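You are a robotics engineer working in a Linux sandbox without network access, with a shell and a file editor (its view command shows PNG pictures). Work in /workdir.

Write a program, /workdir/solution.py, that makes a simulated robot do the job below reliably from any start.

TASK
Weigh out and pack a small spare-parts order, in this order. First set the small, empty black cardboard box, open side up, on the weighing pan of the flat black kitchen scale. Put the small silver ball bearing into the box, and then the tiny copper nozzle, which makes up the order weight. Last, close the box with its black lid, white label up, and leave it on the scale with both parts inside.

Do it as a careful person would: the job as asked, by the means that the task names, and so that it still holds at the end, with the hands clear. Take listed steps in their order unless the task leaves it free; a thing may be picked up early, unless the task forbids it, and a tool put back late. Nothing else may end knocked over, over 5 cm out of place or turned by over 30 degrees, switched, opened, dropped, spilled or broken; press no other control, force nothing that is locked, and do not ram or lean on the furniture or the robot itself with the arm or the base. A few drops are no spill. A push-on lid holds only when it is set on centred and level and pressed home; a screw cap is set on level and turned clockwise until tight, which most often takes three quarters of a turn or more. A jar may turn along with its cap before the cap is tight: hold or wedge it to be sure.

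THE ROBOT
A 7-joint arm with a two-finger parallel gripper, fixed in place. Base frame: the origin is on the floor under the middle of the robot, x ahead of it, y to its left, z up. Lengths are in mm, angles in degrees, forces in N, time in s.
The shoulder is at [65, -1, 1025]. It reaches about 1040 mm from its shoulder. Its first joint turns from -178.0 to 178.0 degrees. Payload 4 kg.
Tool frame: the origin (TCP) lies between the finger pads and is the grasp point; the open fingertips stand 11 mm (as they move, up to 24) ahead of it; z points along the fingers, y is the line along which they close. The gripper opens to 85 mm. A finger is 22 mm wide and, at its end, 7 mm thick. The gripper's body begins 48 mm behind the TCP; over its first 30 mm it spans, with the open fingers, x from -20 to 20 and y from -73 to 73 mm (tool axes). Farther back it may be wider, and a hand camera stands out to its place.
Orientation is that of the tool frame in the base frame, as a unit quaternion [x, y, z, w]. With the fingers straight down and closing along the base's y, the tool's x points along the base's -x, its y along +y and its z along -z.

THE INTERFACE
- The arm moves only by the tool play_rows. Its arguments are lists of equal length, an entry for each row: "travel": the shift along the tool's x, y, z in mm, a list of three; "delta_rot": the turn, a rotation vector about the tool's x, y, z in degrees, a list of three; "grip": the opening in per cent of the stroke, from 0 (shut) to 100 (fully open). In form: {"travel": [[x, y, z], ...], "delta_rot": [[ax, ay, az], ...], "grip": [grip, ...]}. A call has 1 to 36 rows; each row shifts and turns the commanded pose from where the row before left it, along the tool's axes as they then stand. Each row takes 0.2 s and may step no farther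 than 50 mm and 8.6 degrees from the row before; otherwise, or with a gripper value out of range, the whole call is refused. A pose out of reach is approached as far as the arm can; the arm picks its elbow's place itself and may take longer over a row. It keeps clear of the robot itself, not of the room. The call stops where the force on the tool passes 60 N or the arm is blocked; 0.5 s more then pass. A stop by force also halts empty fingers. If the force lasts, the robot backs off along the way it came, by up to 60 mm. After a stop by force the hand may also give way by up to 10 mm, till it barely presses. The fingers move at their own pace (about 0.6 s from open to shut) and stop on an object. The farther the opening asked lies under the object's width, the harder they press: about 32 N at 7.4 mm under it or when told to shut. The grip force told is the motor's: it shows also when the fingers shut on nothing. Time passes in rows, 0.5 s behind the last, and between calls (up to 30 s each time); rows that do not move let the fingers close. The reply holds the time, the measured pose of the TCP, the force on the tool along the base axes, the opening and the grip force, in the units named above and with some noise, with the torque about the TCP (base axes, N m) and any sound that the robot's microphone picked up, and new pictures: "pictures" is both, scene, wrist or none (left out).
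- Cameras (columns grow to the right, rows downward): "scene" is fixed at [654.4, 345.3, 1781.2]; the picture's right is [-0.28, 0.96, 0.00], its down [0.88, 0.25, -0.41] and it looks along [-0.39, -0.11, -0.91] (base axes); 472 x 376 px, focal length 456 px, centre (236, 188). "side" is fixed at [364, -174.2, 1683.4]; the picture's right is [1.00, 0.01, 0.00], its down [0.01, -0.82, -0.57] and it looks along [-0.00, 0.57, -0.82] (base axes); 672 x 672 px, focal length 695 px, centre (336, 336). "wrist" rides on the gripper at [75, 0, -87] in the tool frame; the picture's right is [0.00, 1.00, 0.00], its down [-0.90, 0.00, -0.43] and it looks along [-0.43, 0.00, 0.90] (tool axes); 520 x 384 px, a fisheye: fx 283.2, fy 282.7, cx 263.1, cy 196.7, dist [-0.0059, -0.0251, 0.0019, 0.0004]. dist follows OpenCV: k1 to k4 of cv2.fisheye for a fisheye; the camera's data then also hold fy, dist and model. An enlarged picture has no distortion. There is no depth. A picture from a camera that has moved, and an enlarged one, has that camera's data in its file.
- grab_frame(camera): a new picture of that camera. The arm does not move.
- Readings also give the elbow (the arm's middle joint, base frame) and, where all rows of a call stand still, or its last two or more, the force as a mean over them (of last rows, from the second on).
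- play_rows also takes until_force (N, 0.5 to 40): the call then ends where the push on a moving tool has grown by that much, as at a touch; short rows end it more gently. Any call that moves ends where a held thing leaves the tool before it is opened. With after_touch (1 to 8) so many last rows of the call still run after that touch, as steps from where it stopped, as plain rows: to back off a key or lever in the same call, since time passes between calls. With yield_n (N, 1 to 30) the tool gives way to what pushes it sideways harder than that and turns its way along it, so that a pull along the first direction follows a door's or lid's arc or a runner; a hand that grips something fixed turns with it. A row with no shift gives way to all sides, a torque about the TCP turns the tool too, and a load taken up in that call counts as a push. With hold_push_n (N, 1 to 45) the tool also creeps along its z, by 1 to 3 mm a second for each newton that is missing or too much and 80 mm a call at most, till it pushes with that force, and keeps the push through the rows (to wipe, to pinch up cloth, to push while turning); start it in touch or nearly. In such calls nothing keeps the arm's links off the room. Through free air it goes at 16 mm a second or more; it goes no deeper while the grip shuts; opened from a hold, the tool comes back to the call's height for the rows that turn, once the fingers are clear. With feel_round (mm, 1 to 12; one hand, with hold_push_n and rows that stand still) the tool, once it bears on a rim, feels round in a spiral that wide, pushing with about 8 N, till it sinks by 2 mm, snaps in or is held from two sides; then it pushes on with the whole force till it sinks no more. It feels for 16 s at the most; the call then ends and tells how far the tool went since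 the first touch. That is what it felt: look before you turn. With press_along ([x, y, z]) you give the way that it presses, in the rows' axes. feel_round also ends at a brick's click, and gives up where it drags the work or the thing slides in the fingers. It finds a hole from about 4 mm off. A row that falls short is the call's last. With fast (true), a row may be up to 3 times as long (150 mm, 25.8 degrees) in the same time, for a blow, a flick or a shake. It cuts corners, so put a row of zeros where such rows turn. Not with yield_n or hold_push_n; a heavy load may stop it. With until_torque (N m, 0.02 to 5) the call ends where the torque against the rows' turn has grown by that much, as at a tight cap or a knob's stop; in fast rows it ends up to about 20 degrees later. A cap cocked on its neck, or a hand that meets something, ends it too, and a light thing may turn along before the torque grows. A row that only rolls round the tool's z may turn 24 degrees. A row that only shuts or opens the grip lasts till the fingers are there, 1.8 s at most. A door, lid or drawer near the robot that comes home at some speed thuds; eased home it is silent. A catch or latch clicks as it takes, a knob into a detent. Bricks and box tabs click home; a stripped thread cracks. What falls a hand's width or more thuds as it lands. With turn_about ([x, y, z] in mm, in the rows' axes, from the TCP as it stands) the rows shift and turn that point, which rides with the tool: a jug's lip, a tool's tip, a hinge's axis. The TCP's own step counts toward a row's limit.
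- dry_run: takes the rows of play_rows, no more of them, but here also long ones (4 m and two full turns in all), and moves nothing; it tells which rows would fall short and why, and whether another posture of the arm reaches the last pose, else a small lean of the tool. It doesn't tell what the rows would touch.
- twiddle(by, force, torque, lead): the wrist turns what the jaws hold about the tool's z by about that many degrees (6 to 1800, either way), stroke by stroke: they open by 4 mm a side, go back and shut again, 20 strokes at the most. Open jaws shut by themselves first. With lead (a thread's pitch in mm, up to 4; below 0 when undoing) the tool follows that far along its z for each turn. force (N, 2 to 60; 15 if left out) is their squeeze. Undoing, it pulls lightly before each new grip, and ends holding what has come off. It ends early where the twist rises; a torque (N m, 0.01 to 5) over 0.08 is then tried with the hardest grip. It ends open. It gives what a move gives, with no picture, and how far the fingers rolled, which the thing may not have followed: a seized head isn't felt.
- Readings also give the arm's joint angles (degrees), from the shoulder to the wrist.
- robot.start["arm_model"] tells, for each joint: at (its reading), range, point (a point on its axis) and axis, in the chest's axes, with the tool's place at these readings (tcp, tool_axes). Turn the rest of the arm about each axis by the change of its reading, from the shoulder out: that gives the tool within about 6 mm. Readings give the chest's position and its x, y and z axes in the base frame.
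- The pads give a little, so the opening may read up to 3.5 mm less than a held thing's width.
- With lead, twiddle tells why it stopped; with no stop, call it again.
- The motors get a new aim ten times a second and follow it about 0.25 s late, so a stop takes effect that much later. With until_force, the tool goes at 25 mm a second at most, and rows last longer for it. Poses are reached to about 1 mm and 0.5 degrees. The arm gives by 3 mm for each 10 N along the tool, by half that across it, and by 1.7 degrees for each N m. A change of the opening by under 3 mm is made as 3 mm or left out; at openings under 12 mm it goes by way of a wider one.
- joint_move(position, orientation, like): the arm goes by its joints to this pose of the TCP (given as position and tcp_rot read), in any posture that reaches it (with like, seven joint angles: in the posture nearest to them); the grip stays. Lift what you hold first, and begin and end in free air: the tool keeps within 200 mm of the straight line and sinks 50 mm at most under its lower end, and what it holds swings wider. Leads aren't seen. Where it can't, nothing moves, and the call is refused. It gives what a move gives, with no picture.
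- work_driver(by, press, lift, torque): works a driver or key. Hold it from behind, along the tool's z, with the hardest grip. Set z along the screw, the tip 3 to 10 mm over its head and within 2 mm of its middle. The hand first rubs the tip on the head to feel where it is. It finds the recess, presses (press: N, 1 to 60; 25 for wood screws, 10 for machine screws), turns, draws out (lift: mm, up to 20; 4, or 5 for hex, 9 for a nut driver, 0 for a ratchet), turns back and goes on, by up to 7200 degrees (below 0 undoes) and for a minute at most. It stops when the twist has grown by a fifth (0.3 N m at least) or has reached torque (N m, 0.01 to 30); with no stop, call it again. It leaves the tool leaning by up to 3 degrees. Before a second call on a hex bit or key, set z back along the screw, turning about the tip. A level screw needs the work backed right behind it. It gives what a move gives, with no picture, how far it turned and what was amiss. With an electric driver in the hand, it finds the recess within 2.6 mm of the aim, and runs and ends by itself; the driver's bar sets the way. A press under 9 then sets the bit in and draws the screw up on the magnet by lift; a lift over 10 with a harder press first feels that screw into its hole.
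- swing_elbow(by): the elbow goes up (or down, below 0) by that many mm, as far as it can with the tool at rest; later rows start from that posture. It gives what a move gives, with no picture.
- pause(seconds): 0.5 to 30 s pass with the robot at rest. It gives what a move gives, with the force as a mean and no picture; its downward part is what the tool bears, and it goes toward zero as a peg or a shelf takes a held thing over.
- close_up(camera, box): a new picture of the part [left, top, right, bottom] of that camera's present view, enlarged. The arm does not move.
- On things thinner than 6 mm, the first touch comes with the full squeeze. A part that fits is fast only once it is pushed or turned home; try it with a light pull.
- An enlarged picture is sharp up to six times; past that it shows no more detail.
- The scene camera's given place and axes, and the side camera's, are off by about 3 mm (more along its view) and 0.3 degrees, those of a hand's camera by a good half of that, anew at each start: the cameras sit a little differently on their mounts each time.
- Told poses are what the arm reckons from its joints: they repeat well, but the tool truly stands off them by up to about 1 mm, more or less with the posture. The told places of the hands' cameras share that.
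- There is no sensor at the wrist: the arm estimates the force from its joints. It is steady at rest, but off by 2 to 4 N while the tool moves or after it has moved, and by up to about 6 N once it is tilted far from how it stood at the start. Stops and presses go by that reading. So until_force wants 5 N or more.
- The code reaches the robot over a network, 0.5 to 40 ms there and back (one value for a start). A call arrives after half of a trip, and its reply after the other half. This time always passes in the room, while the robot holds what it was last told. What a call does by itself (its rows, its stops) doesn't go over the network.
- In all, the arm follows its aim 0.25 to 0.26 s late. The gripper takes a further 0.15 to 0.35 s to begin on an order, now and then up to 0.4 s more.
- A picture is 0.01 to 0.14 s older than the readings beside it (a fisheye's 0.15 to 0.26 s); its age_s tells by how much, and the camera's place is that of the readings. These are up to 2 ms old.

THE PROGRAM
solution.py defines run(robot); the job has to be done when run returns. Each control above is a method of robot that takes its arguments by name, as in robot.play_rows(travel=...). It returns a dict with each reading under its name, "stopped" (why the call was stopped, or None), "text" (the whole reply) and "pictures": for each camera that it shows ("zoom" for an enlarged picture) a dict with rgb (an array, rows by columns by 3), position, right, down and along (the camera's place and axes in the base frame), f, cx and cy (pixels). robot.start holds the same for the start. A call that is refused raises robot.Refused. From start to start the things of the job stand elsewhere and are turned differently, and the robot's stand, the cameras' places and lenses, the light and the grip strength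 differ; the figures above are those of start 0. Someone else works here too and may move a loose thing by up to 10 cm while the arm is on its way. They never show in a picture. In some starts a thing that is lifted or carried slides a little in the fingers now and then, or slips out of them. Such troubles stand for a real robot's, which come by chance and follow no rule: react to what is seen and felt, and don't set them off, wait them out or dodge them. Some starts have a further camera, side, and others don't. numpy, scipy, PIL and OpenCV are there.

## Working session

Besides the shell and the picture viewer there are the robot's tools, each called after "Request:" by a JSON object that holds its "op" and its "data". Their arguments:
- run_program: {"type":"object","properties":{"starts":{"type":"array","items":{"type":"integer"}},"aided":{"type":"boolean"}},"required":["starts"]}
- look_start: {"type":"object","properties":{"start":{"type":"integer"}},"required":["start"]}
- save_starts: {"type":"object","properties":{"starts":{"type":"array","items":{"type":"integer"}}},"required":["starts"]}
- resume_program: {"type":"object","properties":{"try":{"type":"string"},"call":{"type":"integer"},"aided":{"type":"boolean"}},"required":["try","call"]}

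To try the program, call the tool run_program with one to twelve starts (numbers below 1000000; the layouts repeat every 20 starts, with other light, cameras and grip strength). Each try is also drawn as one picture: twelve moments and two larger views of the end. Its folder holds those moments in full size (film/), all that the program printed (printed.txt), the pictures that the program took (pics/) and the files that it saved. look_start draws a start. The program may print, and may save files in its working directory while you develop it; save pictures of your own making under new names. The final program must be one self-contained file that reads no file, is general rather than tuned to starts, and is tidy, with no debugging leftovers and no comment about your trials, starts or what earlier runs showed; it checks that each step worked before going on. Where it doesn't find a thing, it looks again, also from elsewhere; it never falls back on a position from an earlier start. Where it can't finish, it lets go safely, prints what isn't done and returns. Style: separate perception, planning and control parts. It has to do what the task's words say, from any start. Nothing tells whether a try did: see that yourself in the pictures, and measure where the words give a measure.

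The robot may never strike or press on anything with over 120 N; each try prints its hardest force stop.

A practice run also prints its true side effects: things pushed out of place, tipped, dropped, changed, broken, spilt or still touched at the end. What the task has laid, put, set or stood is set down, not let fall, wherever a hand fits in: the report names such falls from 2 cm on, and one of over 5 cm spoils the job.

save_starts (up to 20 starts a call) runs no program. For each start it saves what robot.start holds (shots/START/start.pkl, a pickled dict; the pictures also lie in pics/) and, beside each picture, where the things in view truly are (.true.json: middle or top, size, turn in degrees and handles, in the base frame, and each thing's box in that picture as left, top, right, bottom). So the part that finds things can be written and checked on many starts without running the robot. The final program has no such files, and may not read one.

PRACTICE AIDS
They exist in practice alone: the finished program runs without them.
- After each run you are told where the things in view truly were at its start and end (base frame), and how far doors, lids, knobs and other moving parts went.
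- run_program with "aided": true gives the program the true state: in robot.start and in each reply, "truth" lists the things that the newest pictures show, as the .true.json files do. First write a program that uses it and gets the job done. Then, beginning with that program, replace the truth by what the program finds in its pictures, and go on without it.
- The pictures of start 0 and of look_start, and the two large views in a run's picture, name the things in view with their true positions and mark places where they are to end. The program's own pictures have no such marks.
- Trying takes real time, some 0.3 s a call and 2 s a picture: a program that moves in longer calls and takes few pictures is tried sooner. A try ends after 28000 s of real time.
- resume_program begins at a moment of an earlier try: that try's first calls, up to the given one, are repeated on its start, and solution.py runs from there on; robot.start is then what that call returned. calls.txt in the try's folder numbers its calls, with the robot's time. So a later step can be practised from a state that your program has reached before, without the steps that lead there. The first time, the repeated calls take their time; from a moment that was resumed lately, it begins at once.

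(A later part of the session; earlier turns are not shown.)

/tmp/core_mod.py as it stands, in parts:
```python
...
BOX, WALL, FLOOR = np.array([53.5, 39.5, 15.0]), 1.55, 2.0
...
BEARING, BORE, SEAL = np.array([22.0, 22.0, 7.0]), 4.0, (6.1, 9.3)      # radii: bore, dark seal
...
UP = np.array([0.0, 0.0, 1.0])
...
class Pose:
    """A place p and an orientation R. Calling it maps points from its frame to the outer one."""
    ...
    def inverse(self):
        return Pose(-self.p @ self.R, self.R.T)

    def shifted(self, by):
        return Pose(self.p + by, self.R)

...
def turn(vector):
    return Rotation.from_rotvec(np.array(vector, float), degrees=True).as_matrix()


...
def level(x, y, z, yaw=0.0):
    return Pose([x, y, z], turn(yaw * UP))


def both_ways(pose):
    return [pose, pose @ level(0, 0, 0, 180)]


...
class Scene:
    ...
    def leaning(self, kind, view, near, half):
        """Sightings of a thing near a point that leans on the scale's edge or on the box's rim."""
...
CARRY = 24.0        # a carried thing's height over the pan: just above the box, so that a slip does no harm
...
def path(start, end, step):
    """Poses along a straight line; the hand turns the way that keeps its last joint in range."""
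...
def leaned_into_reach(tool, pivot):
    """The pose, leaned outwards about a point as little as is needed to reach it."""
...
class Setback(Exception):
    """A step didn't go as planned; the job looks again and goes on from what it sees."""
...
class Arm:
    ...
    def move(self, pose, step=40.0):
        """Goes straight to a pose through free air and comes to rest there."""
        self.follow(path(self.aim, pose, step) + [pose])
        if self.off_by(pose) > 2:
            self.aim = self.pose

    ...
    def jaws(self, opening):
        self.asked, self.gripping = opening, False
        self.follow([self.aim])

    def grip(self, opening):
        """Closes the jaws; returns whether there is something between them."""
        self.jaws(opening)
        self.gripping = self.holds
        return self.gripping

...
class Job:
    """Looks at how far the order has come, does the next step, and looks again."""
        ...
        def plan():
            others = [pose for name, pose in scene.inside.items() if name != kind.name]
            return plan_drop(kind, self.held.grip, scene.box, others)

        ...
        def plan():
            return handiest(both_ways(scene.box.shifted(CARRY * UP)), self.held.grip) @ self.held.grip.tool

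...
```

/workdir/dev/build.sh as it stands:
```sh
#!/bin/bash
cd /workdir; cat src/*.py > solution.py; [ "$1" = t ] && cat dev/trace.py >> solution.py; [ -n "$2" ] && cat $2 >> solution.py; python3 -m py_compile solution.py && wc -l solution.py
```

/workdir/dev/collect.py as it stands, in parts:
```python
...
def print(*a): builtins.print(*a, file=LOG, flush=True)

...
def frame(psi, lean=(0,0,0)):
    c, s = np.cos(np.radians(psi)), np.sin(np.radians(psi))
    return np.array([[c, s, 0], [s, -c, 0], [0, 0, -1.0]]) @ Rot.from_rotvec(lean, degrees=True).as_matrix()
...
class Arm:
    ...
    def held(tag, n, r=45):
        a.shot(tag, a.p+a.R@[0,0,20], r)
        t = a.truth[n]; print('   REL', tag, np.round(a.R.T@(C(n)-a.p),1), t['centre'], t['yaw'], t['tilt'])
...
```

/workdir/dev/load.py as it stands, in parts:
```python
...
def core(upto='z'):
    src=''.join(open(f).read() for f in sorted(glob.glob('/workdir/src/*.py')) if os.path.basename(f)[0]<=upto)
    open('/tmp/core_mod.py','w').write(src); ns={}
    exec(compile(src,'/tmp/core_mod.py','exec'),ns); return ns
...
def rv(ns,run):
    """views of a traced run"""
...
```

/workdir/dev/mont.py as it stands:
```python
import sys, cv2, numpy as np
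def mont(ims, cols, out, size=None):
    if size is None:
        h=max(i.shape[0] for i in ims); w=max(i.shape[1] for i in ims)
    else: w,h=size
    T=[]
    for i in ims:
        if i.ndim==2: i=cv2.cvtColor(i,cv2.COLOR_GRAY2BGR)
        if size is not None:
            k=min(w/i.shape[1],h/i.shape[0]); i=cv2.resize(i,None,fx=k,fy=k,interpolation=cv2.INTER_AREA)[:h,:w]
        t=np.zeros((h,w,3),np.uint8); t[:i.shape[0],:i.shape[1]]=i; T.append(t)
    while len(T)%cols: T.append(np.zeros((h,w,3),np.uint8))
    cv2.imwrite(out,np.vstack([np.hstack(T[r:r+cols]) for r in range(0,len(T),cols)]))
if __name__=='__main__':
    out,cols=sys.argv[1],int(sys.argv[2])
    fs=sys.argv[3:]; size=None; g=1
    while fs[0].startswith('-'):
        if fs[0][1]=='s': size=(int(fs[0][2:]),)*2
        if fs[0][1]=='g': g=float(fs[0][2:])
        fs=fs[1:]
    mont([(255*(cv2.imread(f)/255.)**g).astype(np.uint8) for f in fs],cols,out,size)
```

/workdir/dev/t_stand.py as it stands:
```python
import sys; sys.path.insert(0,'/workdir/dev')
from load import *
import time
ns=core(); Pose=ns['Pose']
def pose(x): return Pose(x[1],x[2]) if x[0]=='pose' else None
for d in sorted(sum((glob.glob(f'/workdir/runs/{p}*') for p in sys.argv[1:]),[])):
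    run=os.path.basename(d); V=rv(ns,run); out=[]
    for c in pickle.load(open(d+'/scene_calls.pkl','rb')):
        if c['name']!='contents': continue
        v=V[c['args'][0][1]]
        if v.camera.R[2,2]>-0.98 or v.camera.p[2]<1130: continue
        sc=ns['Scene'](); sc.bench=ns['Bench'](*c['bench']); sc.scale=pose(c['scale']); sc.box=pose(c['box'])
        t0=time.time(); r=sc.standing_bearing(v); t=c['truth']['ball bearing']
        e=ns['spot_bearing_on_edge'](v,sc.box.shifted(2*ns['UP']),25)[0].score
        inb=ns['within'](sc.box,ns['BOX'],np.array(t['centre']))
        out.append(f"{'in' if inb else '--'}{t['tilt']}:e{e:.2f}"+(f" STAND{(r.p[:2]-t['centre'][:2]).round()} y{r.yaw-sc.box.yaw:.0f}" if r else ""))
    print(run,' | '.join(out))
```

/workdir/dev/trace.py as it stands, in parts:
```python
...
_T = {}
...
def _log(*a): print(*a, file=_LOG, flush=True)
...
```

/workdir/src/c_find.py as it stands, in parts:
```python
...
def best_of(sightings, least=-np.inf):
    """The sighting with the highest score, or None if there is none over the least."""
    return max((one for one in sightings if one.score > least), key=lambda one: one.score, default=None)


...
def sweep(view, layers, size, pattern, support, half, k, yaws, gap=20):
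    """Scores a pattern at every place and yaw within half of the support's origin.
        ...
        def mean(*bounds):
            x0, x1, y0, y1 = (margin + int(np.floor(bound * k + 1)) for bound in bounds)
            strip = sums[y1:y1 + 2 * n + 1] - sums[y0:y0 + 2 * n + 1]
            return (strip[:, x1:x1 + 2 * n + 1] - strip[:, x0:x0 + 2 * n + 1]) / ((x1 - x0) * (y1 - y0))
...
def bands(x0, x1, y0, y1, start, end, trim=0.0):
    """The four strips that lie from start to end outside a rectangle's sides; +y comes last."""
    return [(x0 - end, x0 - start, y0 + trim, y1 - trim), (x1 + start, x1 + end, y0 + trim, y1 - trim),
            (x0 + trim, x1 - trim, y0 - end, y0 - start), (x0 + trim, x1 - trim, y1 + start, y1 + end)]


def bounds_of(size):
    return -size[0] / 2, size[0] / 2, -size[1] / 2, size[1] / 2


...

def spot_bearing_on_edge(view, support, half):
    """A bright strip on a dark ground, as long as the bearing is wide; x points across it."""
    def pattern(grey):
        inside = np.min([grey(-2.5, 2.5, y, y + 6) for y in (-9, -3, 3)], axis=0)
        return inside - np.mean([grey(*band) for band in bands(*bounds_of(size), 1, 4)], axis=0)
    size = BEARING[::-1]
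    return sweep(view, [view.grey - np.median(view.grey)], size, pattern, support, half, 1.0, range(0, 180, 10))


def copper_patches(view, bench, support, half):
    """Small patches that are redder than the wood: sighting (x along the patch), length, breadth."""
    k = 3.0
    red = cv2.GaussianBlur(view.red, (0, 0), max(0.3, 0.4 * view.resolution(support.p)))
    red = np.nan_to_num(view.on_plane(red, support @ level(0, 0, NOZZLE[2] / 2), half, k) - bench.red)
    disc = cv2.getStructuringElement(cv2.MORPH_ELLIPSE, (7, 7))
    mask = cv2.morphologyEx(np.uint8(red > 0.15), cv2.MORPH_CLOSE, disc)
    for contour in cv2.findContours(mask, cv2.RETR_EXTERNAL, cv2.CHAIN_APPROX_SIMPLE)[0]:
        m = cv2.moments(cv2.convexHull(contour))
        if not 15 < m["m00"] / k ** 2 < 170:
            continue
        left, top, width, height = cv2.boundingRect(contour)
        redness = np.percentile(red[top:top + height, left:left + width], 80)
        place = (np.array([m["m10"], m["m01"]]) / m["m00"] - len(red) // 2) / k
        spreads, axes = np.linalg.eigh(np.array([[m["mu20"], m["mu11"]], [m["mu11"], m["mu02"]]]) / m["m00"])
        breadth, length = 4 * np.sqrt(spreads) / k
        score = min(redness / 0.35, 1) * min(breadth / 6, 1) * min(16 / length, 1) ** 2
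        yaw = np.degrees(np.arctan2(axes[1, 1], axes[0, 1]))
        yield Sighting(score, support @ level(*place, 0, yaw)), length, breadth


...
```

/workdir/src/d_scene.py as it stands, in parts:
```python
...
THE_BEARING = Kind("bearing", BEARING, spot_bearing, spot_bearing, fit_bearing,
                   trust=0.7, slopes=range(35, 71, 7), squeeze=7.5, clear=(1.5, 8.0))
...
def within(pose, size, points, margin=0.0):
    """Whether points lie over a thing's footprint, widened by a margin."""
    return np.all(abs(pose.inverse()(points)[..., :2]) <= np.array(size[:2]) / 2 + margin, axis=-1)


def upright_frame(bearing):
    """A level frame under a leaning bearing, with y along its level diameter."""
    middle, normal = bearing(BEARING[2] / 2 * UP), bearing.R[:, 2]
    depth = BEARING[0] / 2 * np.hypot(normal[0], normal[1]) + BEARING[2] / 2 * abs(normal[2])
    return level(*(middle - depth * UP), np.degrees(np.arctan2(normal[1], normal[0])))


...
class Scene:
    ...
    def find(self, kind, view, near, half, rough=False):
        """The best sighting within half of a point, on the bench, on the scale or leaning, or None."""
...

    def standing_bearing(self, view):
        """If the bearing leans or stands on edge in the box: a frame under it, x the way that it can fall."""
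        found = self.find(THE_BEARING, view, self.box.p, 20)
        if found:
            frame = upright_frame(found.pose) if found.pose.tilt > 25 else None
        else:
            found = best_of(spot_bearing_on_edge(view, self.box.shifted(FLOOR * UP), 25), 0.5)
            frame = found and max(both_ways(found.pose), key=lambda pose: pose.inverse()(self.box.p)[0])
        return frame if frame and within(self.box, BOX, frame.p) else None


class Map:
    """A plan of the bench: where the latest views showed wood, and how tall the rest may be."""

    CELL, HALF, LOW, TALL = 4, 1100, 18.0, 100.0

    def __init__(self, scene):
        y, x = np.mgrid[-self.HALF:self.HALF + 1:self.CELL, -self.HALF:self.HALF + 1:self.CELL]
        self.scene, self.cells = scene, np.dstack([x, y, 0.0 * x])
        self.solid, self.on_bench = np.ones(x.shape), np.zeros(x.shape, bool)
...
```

```bash
cd /workdir && sed -i 's/self.box.shifted(FLOOR \* UP), 25), 0.5)/self.box.shifted(FLOOR * UP), 25), 0.7)/' src/d_scene.py && dev/build.sh t && grep -n -B3 "contents( V63)\|contents( V51)\|contents( V31)" runs/033_start512/log.txt | cut -c1-120;  grep -n "^   #" runs/033_start512/log.txt | awk '{print $1,$2,$3,$4,$5,$6,$7}' | sed -n '78,104p'
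```

```text
1499 solution.py
121-find( box V30 [446.5 542.8 897.6] 12) -> 0.94[446.2 542.7 896.7 y47.9 t0.0] 0.8s TRUE [448.0, 542.0, 905.0] y-132.0 
122-locate( box) -> ([446.2 542.7 896.7 y47.9 t0.0],V29) 1.0s TRUE [448.0, 542.0, 905.0] y-132.0 t0 foot898.0
123-find_scale( V29 [428.4 530.2 879.6] 110) -> True 0.2s
124:contents( V31) -> {} 0.0s
--
203-find( box V50 [452.4 543.5 897.6] 12) -> 0.91[452.2 542.9 896.9 y59.4 t0.0] 0.8s TRUE [454.0, 543.0, 905.0] y-121.0 
204-locate( box) -> ([452.2 542.9 896.9 y59.4 t0.0],V49) 0.9s TRUE [454.0, 543.0, 905.0] y-121.0 t0 foot898.0
205-find_scale( V49 [428.4 530.2 879.6] 110) -> True 0.2s
206:contents( V51) -> {} 0.0s
--
242-find( box V62 [455.2 547.2 897.6] 12) -> 0.99[454.6 546.6 897.0 y70.0 t0.0] 0.8s TRUE [456.0, 546.0, 905.0] y-110.0 
243-locate( box) -> ([454.6 546.6 897.0 y70.0 t0.0],V61) 1.0s TRUE [456.0, 546.0, 905.0] y-110.0 t0 foot898.0
244-find_scale( V61 [428.4 530.2 879.6] 110) -> True 0.2s
245:contents( V63) -> {} 0.0s
194: #126 play_ n3 [434.1 541.0 951.8
195: #127 play_ n5 [434.1 541.0 930.9
196: #128 play_ n1 [434.5 540.8 931.6
197: #129 play_ n1 [434.6 540.8 931.6
199: #130 play_ n4 [433.7 540.9 973.0
201: #131 play_ n6 [430.3 517.3 1029.2
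208: #135 play_ n2 [417.3 523.3 1029.6
211: #137 play_ n5 [400.1 498.6 1179.6
212: #138 joint n0 [424.2 63.9 1179.4
213: #139 play_ n2 [424.2 64.3 1179.1
214: #141 play_ n5 [582.2 92.0 1177.8
215: #143 play_ n6 [494.7 304.5 1178.2
216: #145 play_ n5 [363.5 212.5 1178.4
217: #147 play_ n6 [245.4 321.0 1179.0
218: #149 play_ n5 [326.5 460.0 1177.8
225: #151 play_ n6 [424.1 518.4 1029.3
230: #154 play_ n9 [437.5 550.8 974.4
231: #155 play_ n3 [437.6 550.4 952.4
232: #156 play_ n2 [437.9 550.9 950.9
233: #157 play_ n2 [438.2 550.6 952.4
234: #158 play_ n5 [437.8 550.6 932.0
235: #159 play_ n1 [437.9 550.5 931.9
236: #160 play_ n1 [437.9 550.4 932.4
238: #161 play_ n4 [438.1 550.4 974.3
240: #162 play_ n9 [434.7 518.5 1030.2
247: #166 play_ n2 [418.0 521.2 1029.6
250: #168 play_ n5 [400.3 496.7 1180.6
```

Request:
{"op": "resume_program", "data": {"try": "033_start512", "call": 63, "aided": true}}

```text
start 512: the program ran to its end; ended at 256 s after 130 calls; force stops 0; side effects: none; picture: runs/035_start512/film.png
truly, at the start (base frame, mm): nozzle box middle [365.0, 367.0, 887.0], turned -94.0 degrees; kitchen scale pan top [444.0, 543.0, 898.0], turned -45.0 degrees; ball bearing middle [751.0, 255.0, 883.0], turned 48.0 degrees; copper nozzle middle [542.0, 156.0, 886.0], turned 94.0 degrees; nozzle box lid middle [532.0, 224.0, 886.0], turned 47.0 degrees; kitchen scale tare button middle [409.0, 431.0, 899.0], slid to -0.0 (shut 0.0, open 2.0); kitchen scale middle [431.0, 531.0, 889.0], turned -45.0 degrees; spares case latch middle [803.0, 337.0, 965.0], slid to 0.0 (shut 0.0, open 26.0); steel parts dish middle [721.0, 531.0, 901.0], turned -45.0 degrees
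truly, at the end (base frame, mm): nozzle box middle [448.0, 544.0, 905.0], turned -136.0 degrees; kitchen scale pan top [444.0, 543.0, 898.0], turned -45.0 degrees; ball bearing middle [441.0, 546.0, 903.0], turned -125.0 degrees; copper nozzle middle [457.0, 552.0, 906.0], turned 98.0 degrees; nozzle box lid middle [448.0, 544.0, 908.0], turned 44.0 degrees; kitchen scale middle [431.0, 531.0, 889.0], turned -45.0 degrees; kitchen scale tare button middle [409.0, 431.0, 899.0], slid to -0.0 (shut 0.0, open 2.0); frame corner screw middle [352.0, 737.0, 902.0], turned to 0.0 degrees (shut 0.0, open 1440.0); frame corner middle [389.0, 744.0, 889.0], turned -45.0 degrees; steel parts dish middle [721.0, 531.0, 901.0], turned -45.0 degrees; orange test cube middle [700.0, 679.0, 890.0], turned 5.0 degrees; white test cube middle [741.0, 656.0, 890.0], turned -20.0 degrees; blue test cube middle [759.0, 615.0, 890.0], turned -45.0 degrees; glass wash jar middle [261.0, 856.0, 925.0], turned -45.0 degrees; spares case latch middle [803.0, 337.0, 965.0], slid to 0.0 (shut 0.0, open 26.0); filament dryer dial middle [512.0, 908.0, 923.0], turned to 0.0 degrees (shut 0.0, open 180.0)
truly, parts that move: kitchen scale tare button slides from 0 (shut) to 2 (open) mm: -0 at the start, -0 to -0 on the way, -0 at the end; spares case latch slides from 0 (shut) to 26 (open) mm: 0 at the start, 0 to 0 on the way, 0 at the end; spares case lid turns from 0 (shut) to 96 (open) degrees: -0 at the start, -0 to -0 on the way, -0 at the end; frame corner screw turns from 0 (shut) to 1440 (open) degrees: 0 at the start, 0 to 0 on the way, 0 at the end; filament dryer dial turns from 0 (shut) to 180 (open) degrees: 0 at the start, 0 to 0 on the way, 0 at the end; printer door turns from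 0 (shut) to 100 (open) degrees: 57.1 at the start, 57.1 to 57.1 on the way, 57.1 at the end
Done: the box stands closed on the scale with the bearing and the nozzle in it.
```

```bash
cd /workdir && grep -A12 "standing_bearing" runs/035_start512/log.txt | cut -c1-190 | head -32; grep -n "^16[0-3]\|^ *16[0-3]" runs/033_start512/calls.txt | cut -c1-100
```

```text
standing_bearing( V15) -> [436.5 545.9 897.1 y139.8 t0.0] 0.3s
next_step() -> <lambda> 3.5s
   #30 play_ n5 [458.0 526.8 980.5 y49.7 t0.2] w0.0/34.2 F[-0.1, 0.7, -1.1] j3=-12.9 j4=29.3 t124.3  
   #31 play_ n4 [457.6 526.9 938.5 y49.6 t0.2] w0.0/33.6 F[1.7, -0.1, 0.7] j3=-13.0 j4=37.3 t125.7  
   #32 play_ n2 [458.4 527.5 938.5 y49.7 t0.2] w0.0/33.8 F[0.8, 0.5, 0.9] j3=-13.0 j4=37.0 t126.6  
   #33 play_ n19 [436.3 546.7 938.4 y49.7 t0.2] w0.0/33.6 F[1.9, -1.7, 1.9] j3=-12.8 j4=35.8 t130.9  
   #34 play_ n4 [436.3 546.3 980.3 y49.7 t0.2] w0.0/33.6 F[0.3, -1.6, 0.8] j3=-12.5 j4=27.6 t132.3  
   #35 play_ n5 [424.3 521.3 1028.5 y55.4 t25.4] w85.2/0.1 F[-0.5, -1.3, -0.6] j3=-17.9 j4=76.8 t133.9  
find( box V16 [442.  545.4 896.7] 16 True) -> 0.97[441.3 546.8 897.3 y45.0 t0.0] 0.1s TRUE [443.0, 546.0, 905.0] y-135.0 t0 foot898.0
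find( box V17 [441.3 546.8 897.3] 12) -> 0.99[441.4 546.0 897.0 y45.2 t0.0] 0.9s TRUE [443.0, 546.0, 905.0] y-135.0 t0 foot898.0
locate( box) -> ([441.4 546.0 897.0 y45.2 t0.0],V16) 1.0s TRUE [443.0, 546.0, 905.0] y-135.0 t0 foot898.0
find_scale( V16 [429.8 530.7 879.3] 110) -> True 0.2s
contents( V18) -> {} 0.0s
--
standing_bearing( V18) -> [436.2 545.6 897.6 y136.6 t0.0] 0.3s
next_step() -> <lambda> 1.6s
   #39 play_ n6 [456.8 527.1 980.9 y46.7 t0.3] w0.0/33.1 F[1.4, 0.5, 2.2] j3=-13.5 j4=29.0 t137.9  
   #40 play_ n4 [456.1 527.2 938.9 y46.7 t0.3] w0.0/32.7 F[-0.4, 0.7, 1.7] j3=-13.5 j4=37.3 t139.3  
   #41 play_ n2 [456.4 525.9 938.8 y46.7 t0.3] w0.0/32.3 F[-0.5, 0.8, 0.7] j3=-13.6 j4=37.7 t140.2  
   #42 play_ n19 [435.5 545.9 939.2 y46.7 t0.2] w0.0/32.5 F[0.6, -1.3, 1.7] j3=-13.3 j4=35.6 t144.6  
   #43 play_ n4 [436.1 545.9 980.5 y46.8 t0.5] w0.0/32.5 F[1.6, -1.5, -0.5] j3=-13.1 j4=26.4 t145.9  
   #44 play_ n6 [424.3 521.2 1028.5 y54.9 t25.3] w84.8/0.0 F[1.2, -2.7, 1.2] j3=-17.3 j4=76.8 t147.8  
find( box V19 [441.4 546.  897. ] 16 True) -> 0.97[441.1 546.3 897.3 y45.0 t0.0] 0.2s TRUE [443.0, 546.0, 905.0] y-135.0 t0 foot898.0
find( box V20 [441.1 546.3 897.3] 12) -> 0.99[441.5 546.0 897.0 y45.2 t0.0] 1.2s TRUE [443.0, 546.0, 905.0] y-135.0 t0 foot898.0
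locate( box) -> ([441.5 546.0 897.0 y45.2 t0.0],V19) 1.4s TRUE [443.0, 546.0, 905.0] y-135.0 t0 foot898.0
find_scale( V19 [429.8 530.7 879.3] 110) -> True 0.3s
contents( V21) -> {} 0.0s
--
standing_bearing( V21) -> [436.1 545.9 897.3 y136.6 t0.0] 0.3s
next_step() -> <lambda> 2.2s
   #48 play_ n6 [456.4 527.1 980.7 y46.7 t0.3] w0.0/33.8 F[0.3, 0.4, 0.6] j3=-12.9 j4=28.8 t151.9  
   #49 play_ n4 [456.2 526.5 938.8 y46.7 t0.3] w0.0/33.4 F[-0.4, -0.3, 0.2] j3=-12.9 j4=37.2 t153.2  
160:160 185.3 s play_rows
161:161 186.6 s play_rows
162:162 189.0 s play_rows
163:163 189.0 s close_up
```

Request:
{"op": "resume_program", "data": {"try": "033_start512", "call": 161, "aided": true}}

```text
start 512: the program ran to its end; ended at 331 s after 120 calls; force stops 0; side effects: none; picture: runs/036_start512/film.png
truly, at the start (base frame, mm): nozzle box middle [365.0, 367.0, 887.0], turned -94.0 degrees; kitchen scale pan top [444.0, 543.0, 898.0], turned -45.0 degrees; ball bearing middle [751.0, 255.0, 883.0], turned 48.0 degrees; copper nozzle middle [542.0, 156.0, 886.0], turned 94.0 degrees; nozzle box lid middle [532.0, 224.0, 886.0], turned 47.0 degrees; kitchen scale tare button middle [409.0, 431.0, 899.0], slid to -0.0 (shut 0.0, open 2.0); kitchen scale middle [431.0, 531.0, 889.0], turned -45.0 degrees; spares case latch middle [803.0, 337.0, 965.0], slid to 0.0 (shut 0.0, open 26.0); steel parts dish middle [721.0, 531.0, 901.0], turned -45.0 degrees
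truly, at the end (base frame, mm): nozzle box middle [455.0, 553.0, 905.0], turned -110.0 degrees; kitchen scale pan top [444.0, 543.0, 898.0], turned -45.0 degrees; copper nozzle middle [461.0, 561.0, 903.0], turned -117.0 degrees; nozzle box lid middle [455.0, 553.0, 908.0], turned 70.0 degrees; kitchen scale middle [431.0, 531.0, 889.0], turned -45.0 degrees; kitchen scale tare button middle [409.0, 431.0, 899.0], slid to -0.0 (shut 0.0, open 2.0); frame corner screw middle [352.0, 737.0, 902.0], turned to 0.0 degrees (shut 0.0, open 1440.0); frame corner middle [389.0, 744.0, 889.0], turned -45.0 degrees; steel parts dish middle [721.0, 531.0, 901.0], turned -45.0 degrees; orange test cube middle [700.0, 679.0, 890.0], turned 5.0 degrees; white test cube middle [741.0, 656.0, 890.0], turned -20.0 degrees; blue test cube middle [759.0, 615.0, 890.0], turned -45.0 degrees; glass wash jar middle [261.0, 856.0, 925.0], turned -45.0 degrees; spares case latch middle [803.0, 337.0, 965.0], slid to 0.0 (shut 0.0, open 26.0); filament dryer dial middle [512.0, 908.0, 923.0], turned to 0.0 degrees (shut 0.0, open 180.0); filament dryer cord middle [684.0, 813.0, 891.0]
truly, parts that move: kitchen scale tare button slides from 0 (shut) to 2 (open) mm: -0 at the start, -0 to -0 on the way, -0 at the end; spares case latch slides from 0 (shut) to 26 (open) mm: 0 at the start, 0 to 0 on the way, 0 at the end; filament dryer dial turns from 0 (shut) to 180 (open) degrees: 0 at the start, 0 to 0 on the way, 0 at the end; spares case lid turns from 0 (shut) to 96 (open) degrees: -0 at the start, -0 to -0 on the way, -0 at the end; frame corner screw turns from 0 (shut) to 1440 (open) degrees: 0 at the start, 0 to 0 on the way, 0 at the end; printer door turns from 0 (shut) to 100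 (open) degrees: 57.1 at the start, 57.1 to 57.1 on the way, 57.1 at the end
Trying again: the thing slipped out of the fingers.
Done: the box stands closed on the scale with the bearing and the nozzle in it.
```

```bash
cd /workdir && grep "standing_bearing\|find( bearing" runs/035_start512/log.txt runs/036_start512/log.txt | cut -c20-210; python3 - <<'E'
import sys; sys.path.insert(0,'/workdir/dev')
from load import *
ns=core(); Pose=ns['Pose']
def pose(x): return Pose(x[1],x[2]) if x[0]=='pose' else None
run='035_start512'; V=rv(ns,run)
c=[c for c in pickle.load(open(f'runs/{run}/scene_calls.pkl','rb')) if c['name']=='standing_bearing'][0]
v=V[c['args'][0][1]]
sc=ns['Scene'](); sc.bench=ns['Bench'](*c['bench']); sc.scale=pose(c['scale']); sc.box=pose(c['box'])
K=ns['THE_BEARING']
for one in sc.leaning(K,v,sc.box.p,20)+K.pinpoint(v,sc.bench,sc.box,20):
    f=K.fit(v,one.pose); print(round(one.score,2),one.pose.p,one.pose.R[:,2],'->',f.score,f.pose.p,f.pose.R[:,2])
E
```

```text
og.txt:find( bearing V15 [442.  545.4 896.7] 20) -> 1.00[438.0 544.6 903.2 y6.0 t33.6] 0.3s TRUE [435.0, 548.0, 910.0] y-121.0 t39 foot899.0
og.txt:standing_bearing( V15) -> [436.5 545.9 897.1 y139.8 t0.0] 0.3s
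og.txt:find( bearing V18 [441.4 546.  897. ] 20) -> 1.00[437.6 544.2 903.9 y5.8 t34.6] 0.3s TRUE [434.0, 548.0, 910.0] y-122.0 t38 foot899.0
og.txt:standing_bearing( V18) -> [436.2 545.6 897.6 y136.6 t0.0] 0.3s
og.txt:find( bearing V21 [441.5 546.  897. ] 20) -> 1.00[437.5 544.6 903.4 y5.6 t33.9] 0.3s TRUE [434.0, 548.0, 910.0] y-122.0 t38 foot899.0
og.txt:standing_bearing( V21) -> [436.1 545.9 897.3 y136.6 t0.0] 0.3s
og.txt:find( bearing V24 [441.4 545.9 897.2] 20) -> 1.00[437.5 544.4 903.7 y5.5 t33.9] 0.5s TRUE [434.0, 548.0, 910.0] y-122.0 t38 foot899.0
og.txt:standing_bearing( V24) -> [436.1 545.8 897.5 y136.5 t0.0] 0.5s
og.txt:find( bearing V27 [441.3 546.  897.2] 20) -> 1.00[431.4 549.8 906.9 y7.0 t37.8] 0.5s TRUE [434.0, 548.0, 909.0] y-123.0 t38 foot899.0
og.txt:standing_bearing( V27) -> [433.0 548.3 900.2 y-43.3 t0.0] 0.5s
og.txt:find( bearing V30 [448.1 538.2 897.3] 20) -> 1.00[440.7 540.2 900.1 y0.0 t2.3] 0.0s TRUE [442.0, 540.0, 903.0] y-125.0 t0 foot900.0
og.txt:standing_bearing( V30) -> None 0.0s
og.txt:find( bearing V40 [448.1 538.2 897. ] 20) -> 1.00[441.1 540.1 899.9 y0.0 t1.4] 0.0s TRUE [442.0, 540.0, 903.0] y-125.0 t0 foot900.0
og.txt:standing_bearing( V40) -> None 0.0s
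og.txt:find( bearing V15 [454.6 546.6 896.5] 20) -> None 0.5s TRUE [440.0, 540.0, 911.0] y-103.0 t90 foot898.0
og.txt:standing_bearing( V15) -> [438.3 540.4 898.5 y-10.1 t0.0] 0.5s
og.txt:find( bearing V18 [455.  546.6 896.8] 20) -> 1.00[453.4 538.1 899.6 y-0.0 t2.2] 0.0s TRUE [454.0, 538.0, 903.0] y-113.0 t180 foot900.0
og.txt:standing_bearing( V18) -> None 0.0s
og.txt:find( bearing V26 [454.6 546.5 896.4] 20) -> 1.00[452.7 538.5 899.2 y0.0 t2.0] 0.0s TRUE [454.0, 538.0, 903.0] y-113.0 t180 foot900.0
og.txt:standing_bearing( V26) -> None 0.0s
og.txt:find( bearing V37 [456.5 545.8 896.5] 20) -> 1.00[454.1 537.7 899.5 y0.0 t1.0] 0.0s TRUE [456.0, 538.0, 903.0] y-113.0 t180 foot900.0
og.txt:standing_bearing( V37) -> None 0.0s
0.89 [437.94 544.44 897.46] [-0.41  0.41  0.82] -> 1.0 [438.02 544.61 903.19] [-0.42  0.36  0.83]
0.88 [432.33 549.53 905.78] [ 0.41 -0.41  0.82] -> 1.0 [431.98 549.65 906.9 ] [ 0.48 -0.39  0.78]
0.87 [431.77 550.08 904.79] [ 0.47 -0.47  0.74] -> 1.0 [431.98 549.65 906.55] [ 0.48 -0.39  0.78]
0.59 [431.22 551.13 904.17] [ 0.53 -0.53  0.66] -> 1.0 [431.98 549.64 906.3 ] [ 0.48 -0.39  0.78]
0.57 [435.59 546.82 896.72] [0. 0. 1.] -> 0.9791666666666666 [437.91 544.71 901.47] [-0.41  0.35  0.84]
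0.33 [413.67 545.39 896.72] [0. 0. 1.] -> 0.08333333333333333 [413.47 546.06 896.5 ] [-0.07 -0.02  1.  ]
0.27 [436.63 568.39 896.72] [0. 0. 1.] -> 0.08333333333333333 [436.12 569.08 897.11] [-0.01 -0.01  1.  ]
```

```bash
cd /workdir && python3 - <<'E'
def sub(f,a,b):
    s=open(f).read(); assert s.count(a)==1,(f,a,s.count(a)); open(f,'w').write(s.replace(a,b))
s=open('src/d_scene.py').read()
i=s.index('    def standing_bearing'); j=s.index('class Map:')
open('src/d_scene.py','w').write(s[:i]+'''    def standing_bearing(self, view):
        """If the bearing leans or stands on edge in the box: a frame under it, x the way that it can fall."""
        found = (self.find(THE_BEARING, view, self.box.p, 20)
                 or best_of(spot_bearing_on_edge(view, self.box.shifted(FLOOR * UP), 25), 0.7))
        if found is None or found.pose.tilt < 25 or not within(self.box, BOX, upright_frame(found.pose).p):
            return None
        return max(both_ways(upright_frame(found.pose)), key=lambda frame: frame.inverse()(self.box.p)[0])


'''+s[j:])
s=open('src/c_find.py').read()
i=s.index('def spot_bearing_on_edge'); j=s.index('def copper_patches')
open('src/c_find.py','w').write(s[:i]+'''def spot_bearing_on_edge(view, support, half):
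    """A bright strip on a dark ground, as long as the bearing is wide."""
    def pattern(grey):
        inside = np.min([grey(-2.5, 2.5, y, y + 6) for y in (-9, -3, 3)], axis=0)
        return inside - np.mean([grey(*band) for band in bands(*bounds_of(size), 1, 4)], axis=0)
    size = BEARING[::-1]
    on_edge = Pose(size * [-0.5, 0, 0.5], turn([0, 90, 0]))
    found = sweep(view, [view.grey - np.median(view.grey)], size, pattern, support, half, 1.0, range(0, 180, 10))
    return [one._replace(pose=one.pose @ on_edge) for one in found]


'''+s[j:])
E
python3 dev/t_stand.py 033_start512 034_start504 035 036| cut -c1-300
cat > dev/inject8.py <<'E'


# ---- dev: the bearing is dropped once, over one of the box's walls
_rng = np.random.default_rng()
_st = dict(n=0)
_bb = Job.bring_to_box
def _bb2(self, plan):
    ok = _bb(self, plan)
    if ok and not _st["n"] and self.held.kind is THE_BEARING:
        _st["n"] = 1
        tool = plan(); box = self.scene.box
        mid = (tool @ self.held.grip.tool.inverse()).p
        k = _rng.choice(3); s = _rng.choice([-1, 1], 2)
        edge = BOX[:2] / 2 - _rng.uniform(2.5, 9.5, 2)
        free = (BOX[:2] / 2 - 13) * _rng.uniform(-1, 1, 2)
        xy = s * np.array([[free[0], edge[1]], [edge[0], free[1]], edge][k])
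        tool = tool.shifted((CARRY - 4) * UP + (box([*xy, 0]) - mid) * [1, 1, 0])
        _log("DROPAT", xy.round())
        self.arm.move(leaned_into_reach(tool, tool.p), 25)
        self.arm.jaws(27)
        raise Setback("dropped")
    return ok
Job.bring_to_box = _bb2
_ns = Job.next_step
def _ns2(self):
    step = _ns(self); t, b = _T.get("ball bearing"), _T.get("nozzle box")
    if self.scene.scale is None or not _st["n"]: return step
    rel = level(*b["centre"][:2], 898, b["yaw"]).inverse()(t["centre"]).round()
    _log("STATE", rel, "tilt", t["tilt"], "box", b["tilt"], self.left[:28])
    return None if self.left.startswith("the nozzle") and t["tilt"] % 180 < 5 and rel[2] < 8 else step
Job.next_step = _ns2
E
dev/build.sh t dev/inject8.py
```

```text
033_start512 --0:e0.29 | in39:e0.69 STAND[-1.  0.] y-84 | in55:e0.97 STAND[-1.  0.] y-86 | in54:e0.98 STAND[-1. -0.] y-87 | in54:e0.95 STAND[-2.  1.] y-88 | in54:e0.97 STAND[-1.  0.] y-89 | in66:e1.14 STAND[-1.  1.] y-89 | in90:e1.36 STAND[-1.  0.] y-80
034_start504 --0:e0.29 | in45:e0.59 STAND[0. 1.] y90 | in43:e0.60 STAND[-0.  1.] y90 | in39:e0.44 STAND[-1.  1.] y90 | in0:e0.43 | in0:e0.42 | in0:e0.33 | in0:e0.38 | in0:e0.39 | in0:e0.46 | in0:e0.41 | in0:e0.39 | in0:e0.58 | in0:e0.57 | in0:e0.56 | in0:e0.60 | in0:e0.38 | in0:e0.37 | in0:e0.55 | i
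035_start512 in39:e0.70 STAND[ 2. -2.] y-85 | in38:e0.69 STAND[ 2. -2.] y-89 | in38:e0.70 STAND[ 2. -2.] y-89 | in38:e0.71 STAND[ 2. -2.] y-89 | in38:e0.70 STAND[-1.  0.] y-89 | in0:e0.52 | in0:e0.54
036_start512 in90:e1.36 STAND[-2.  0.] y-80 | in180:e0.57 | in180:e0.59 | in180:e0.57
1530 solution.py
```

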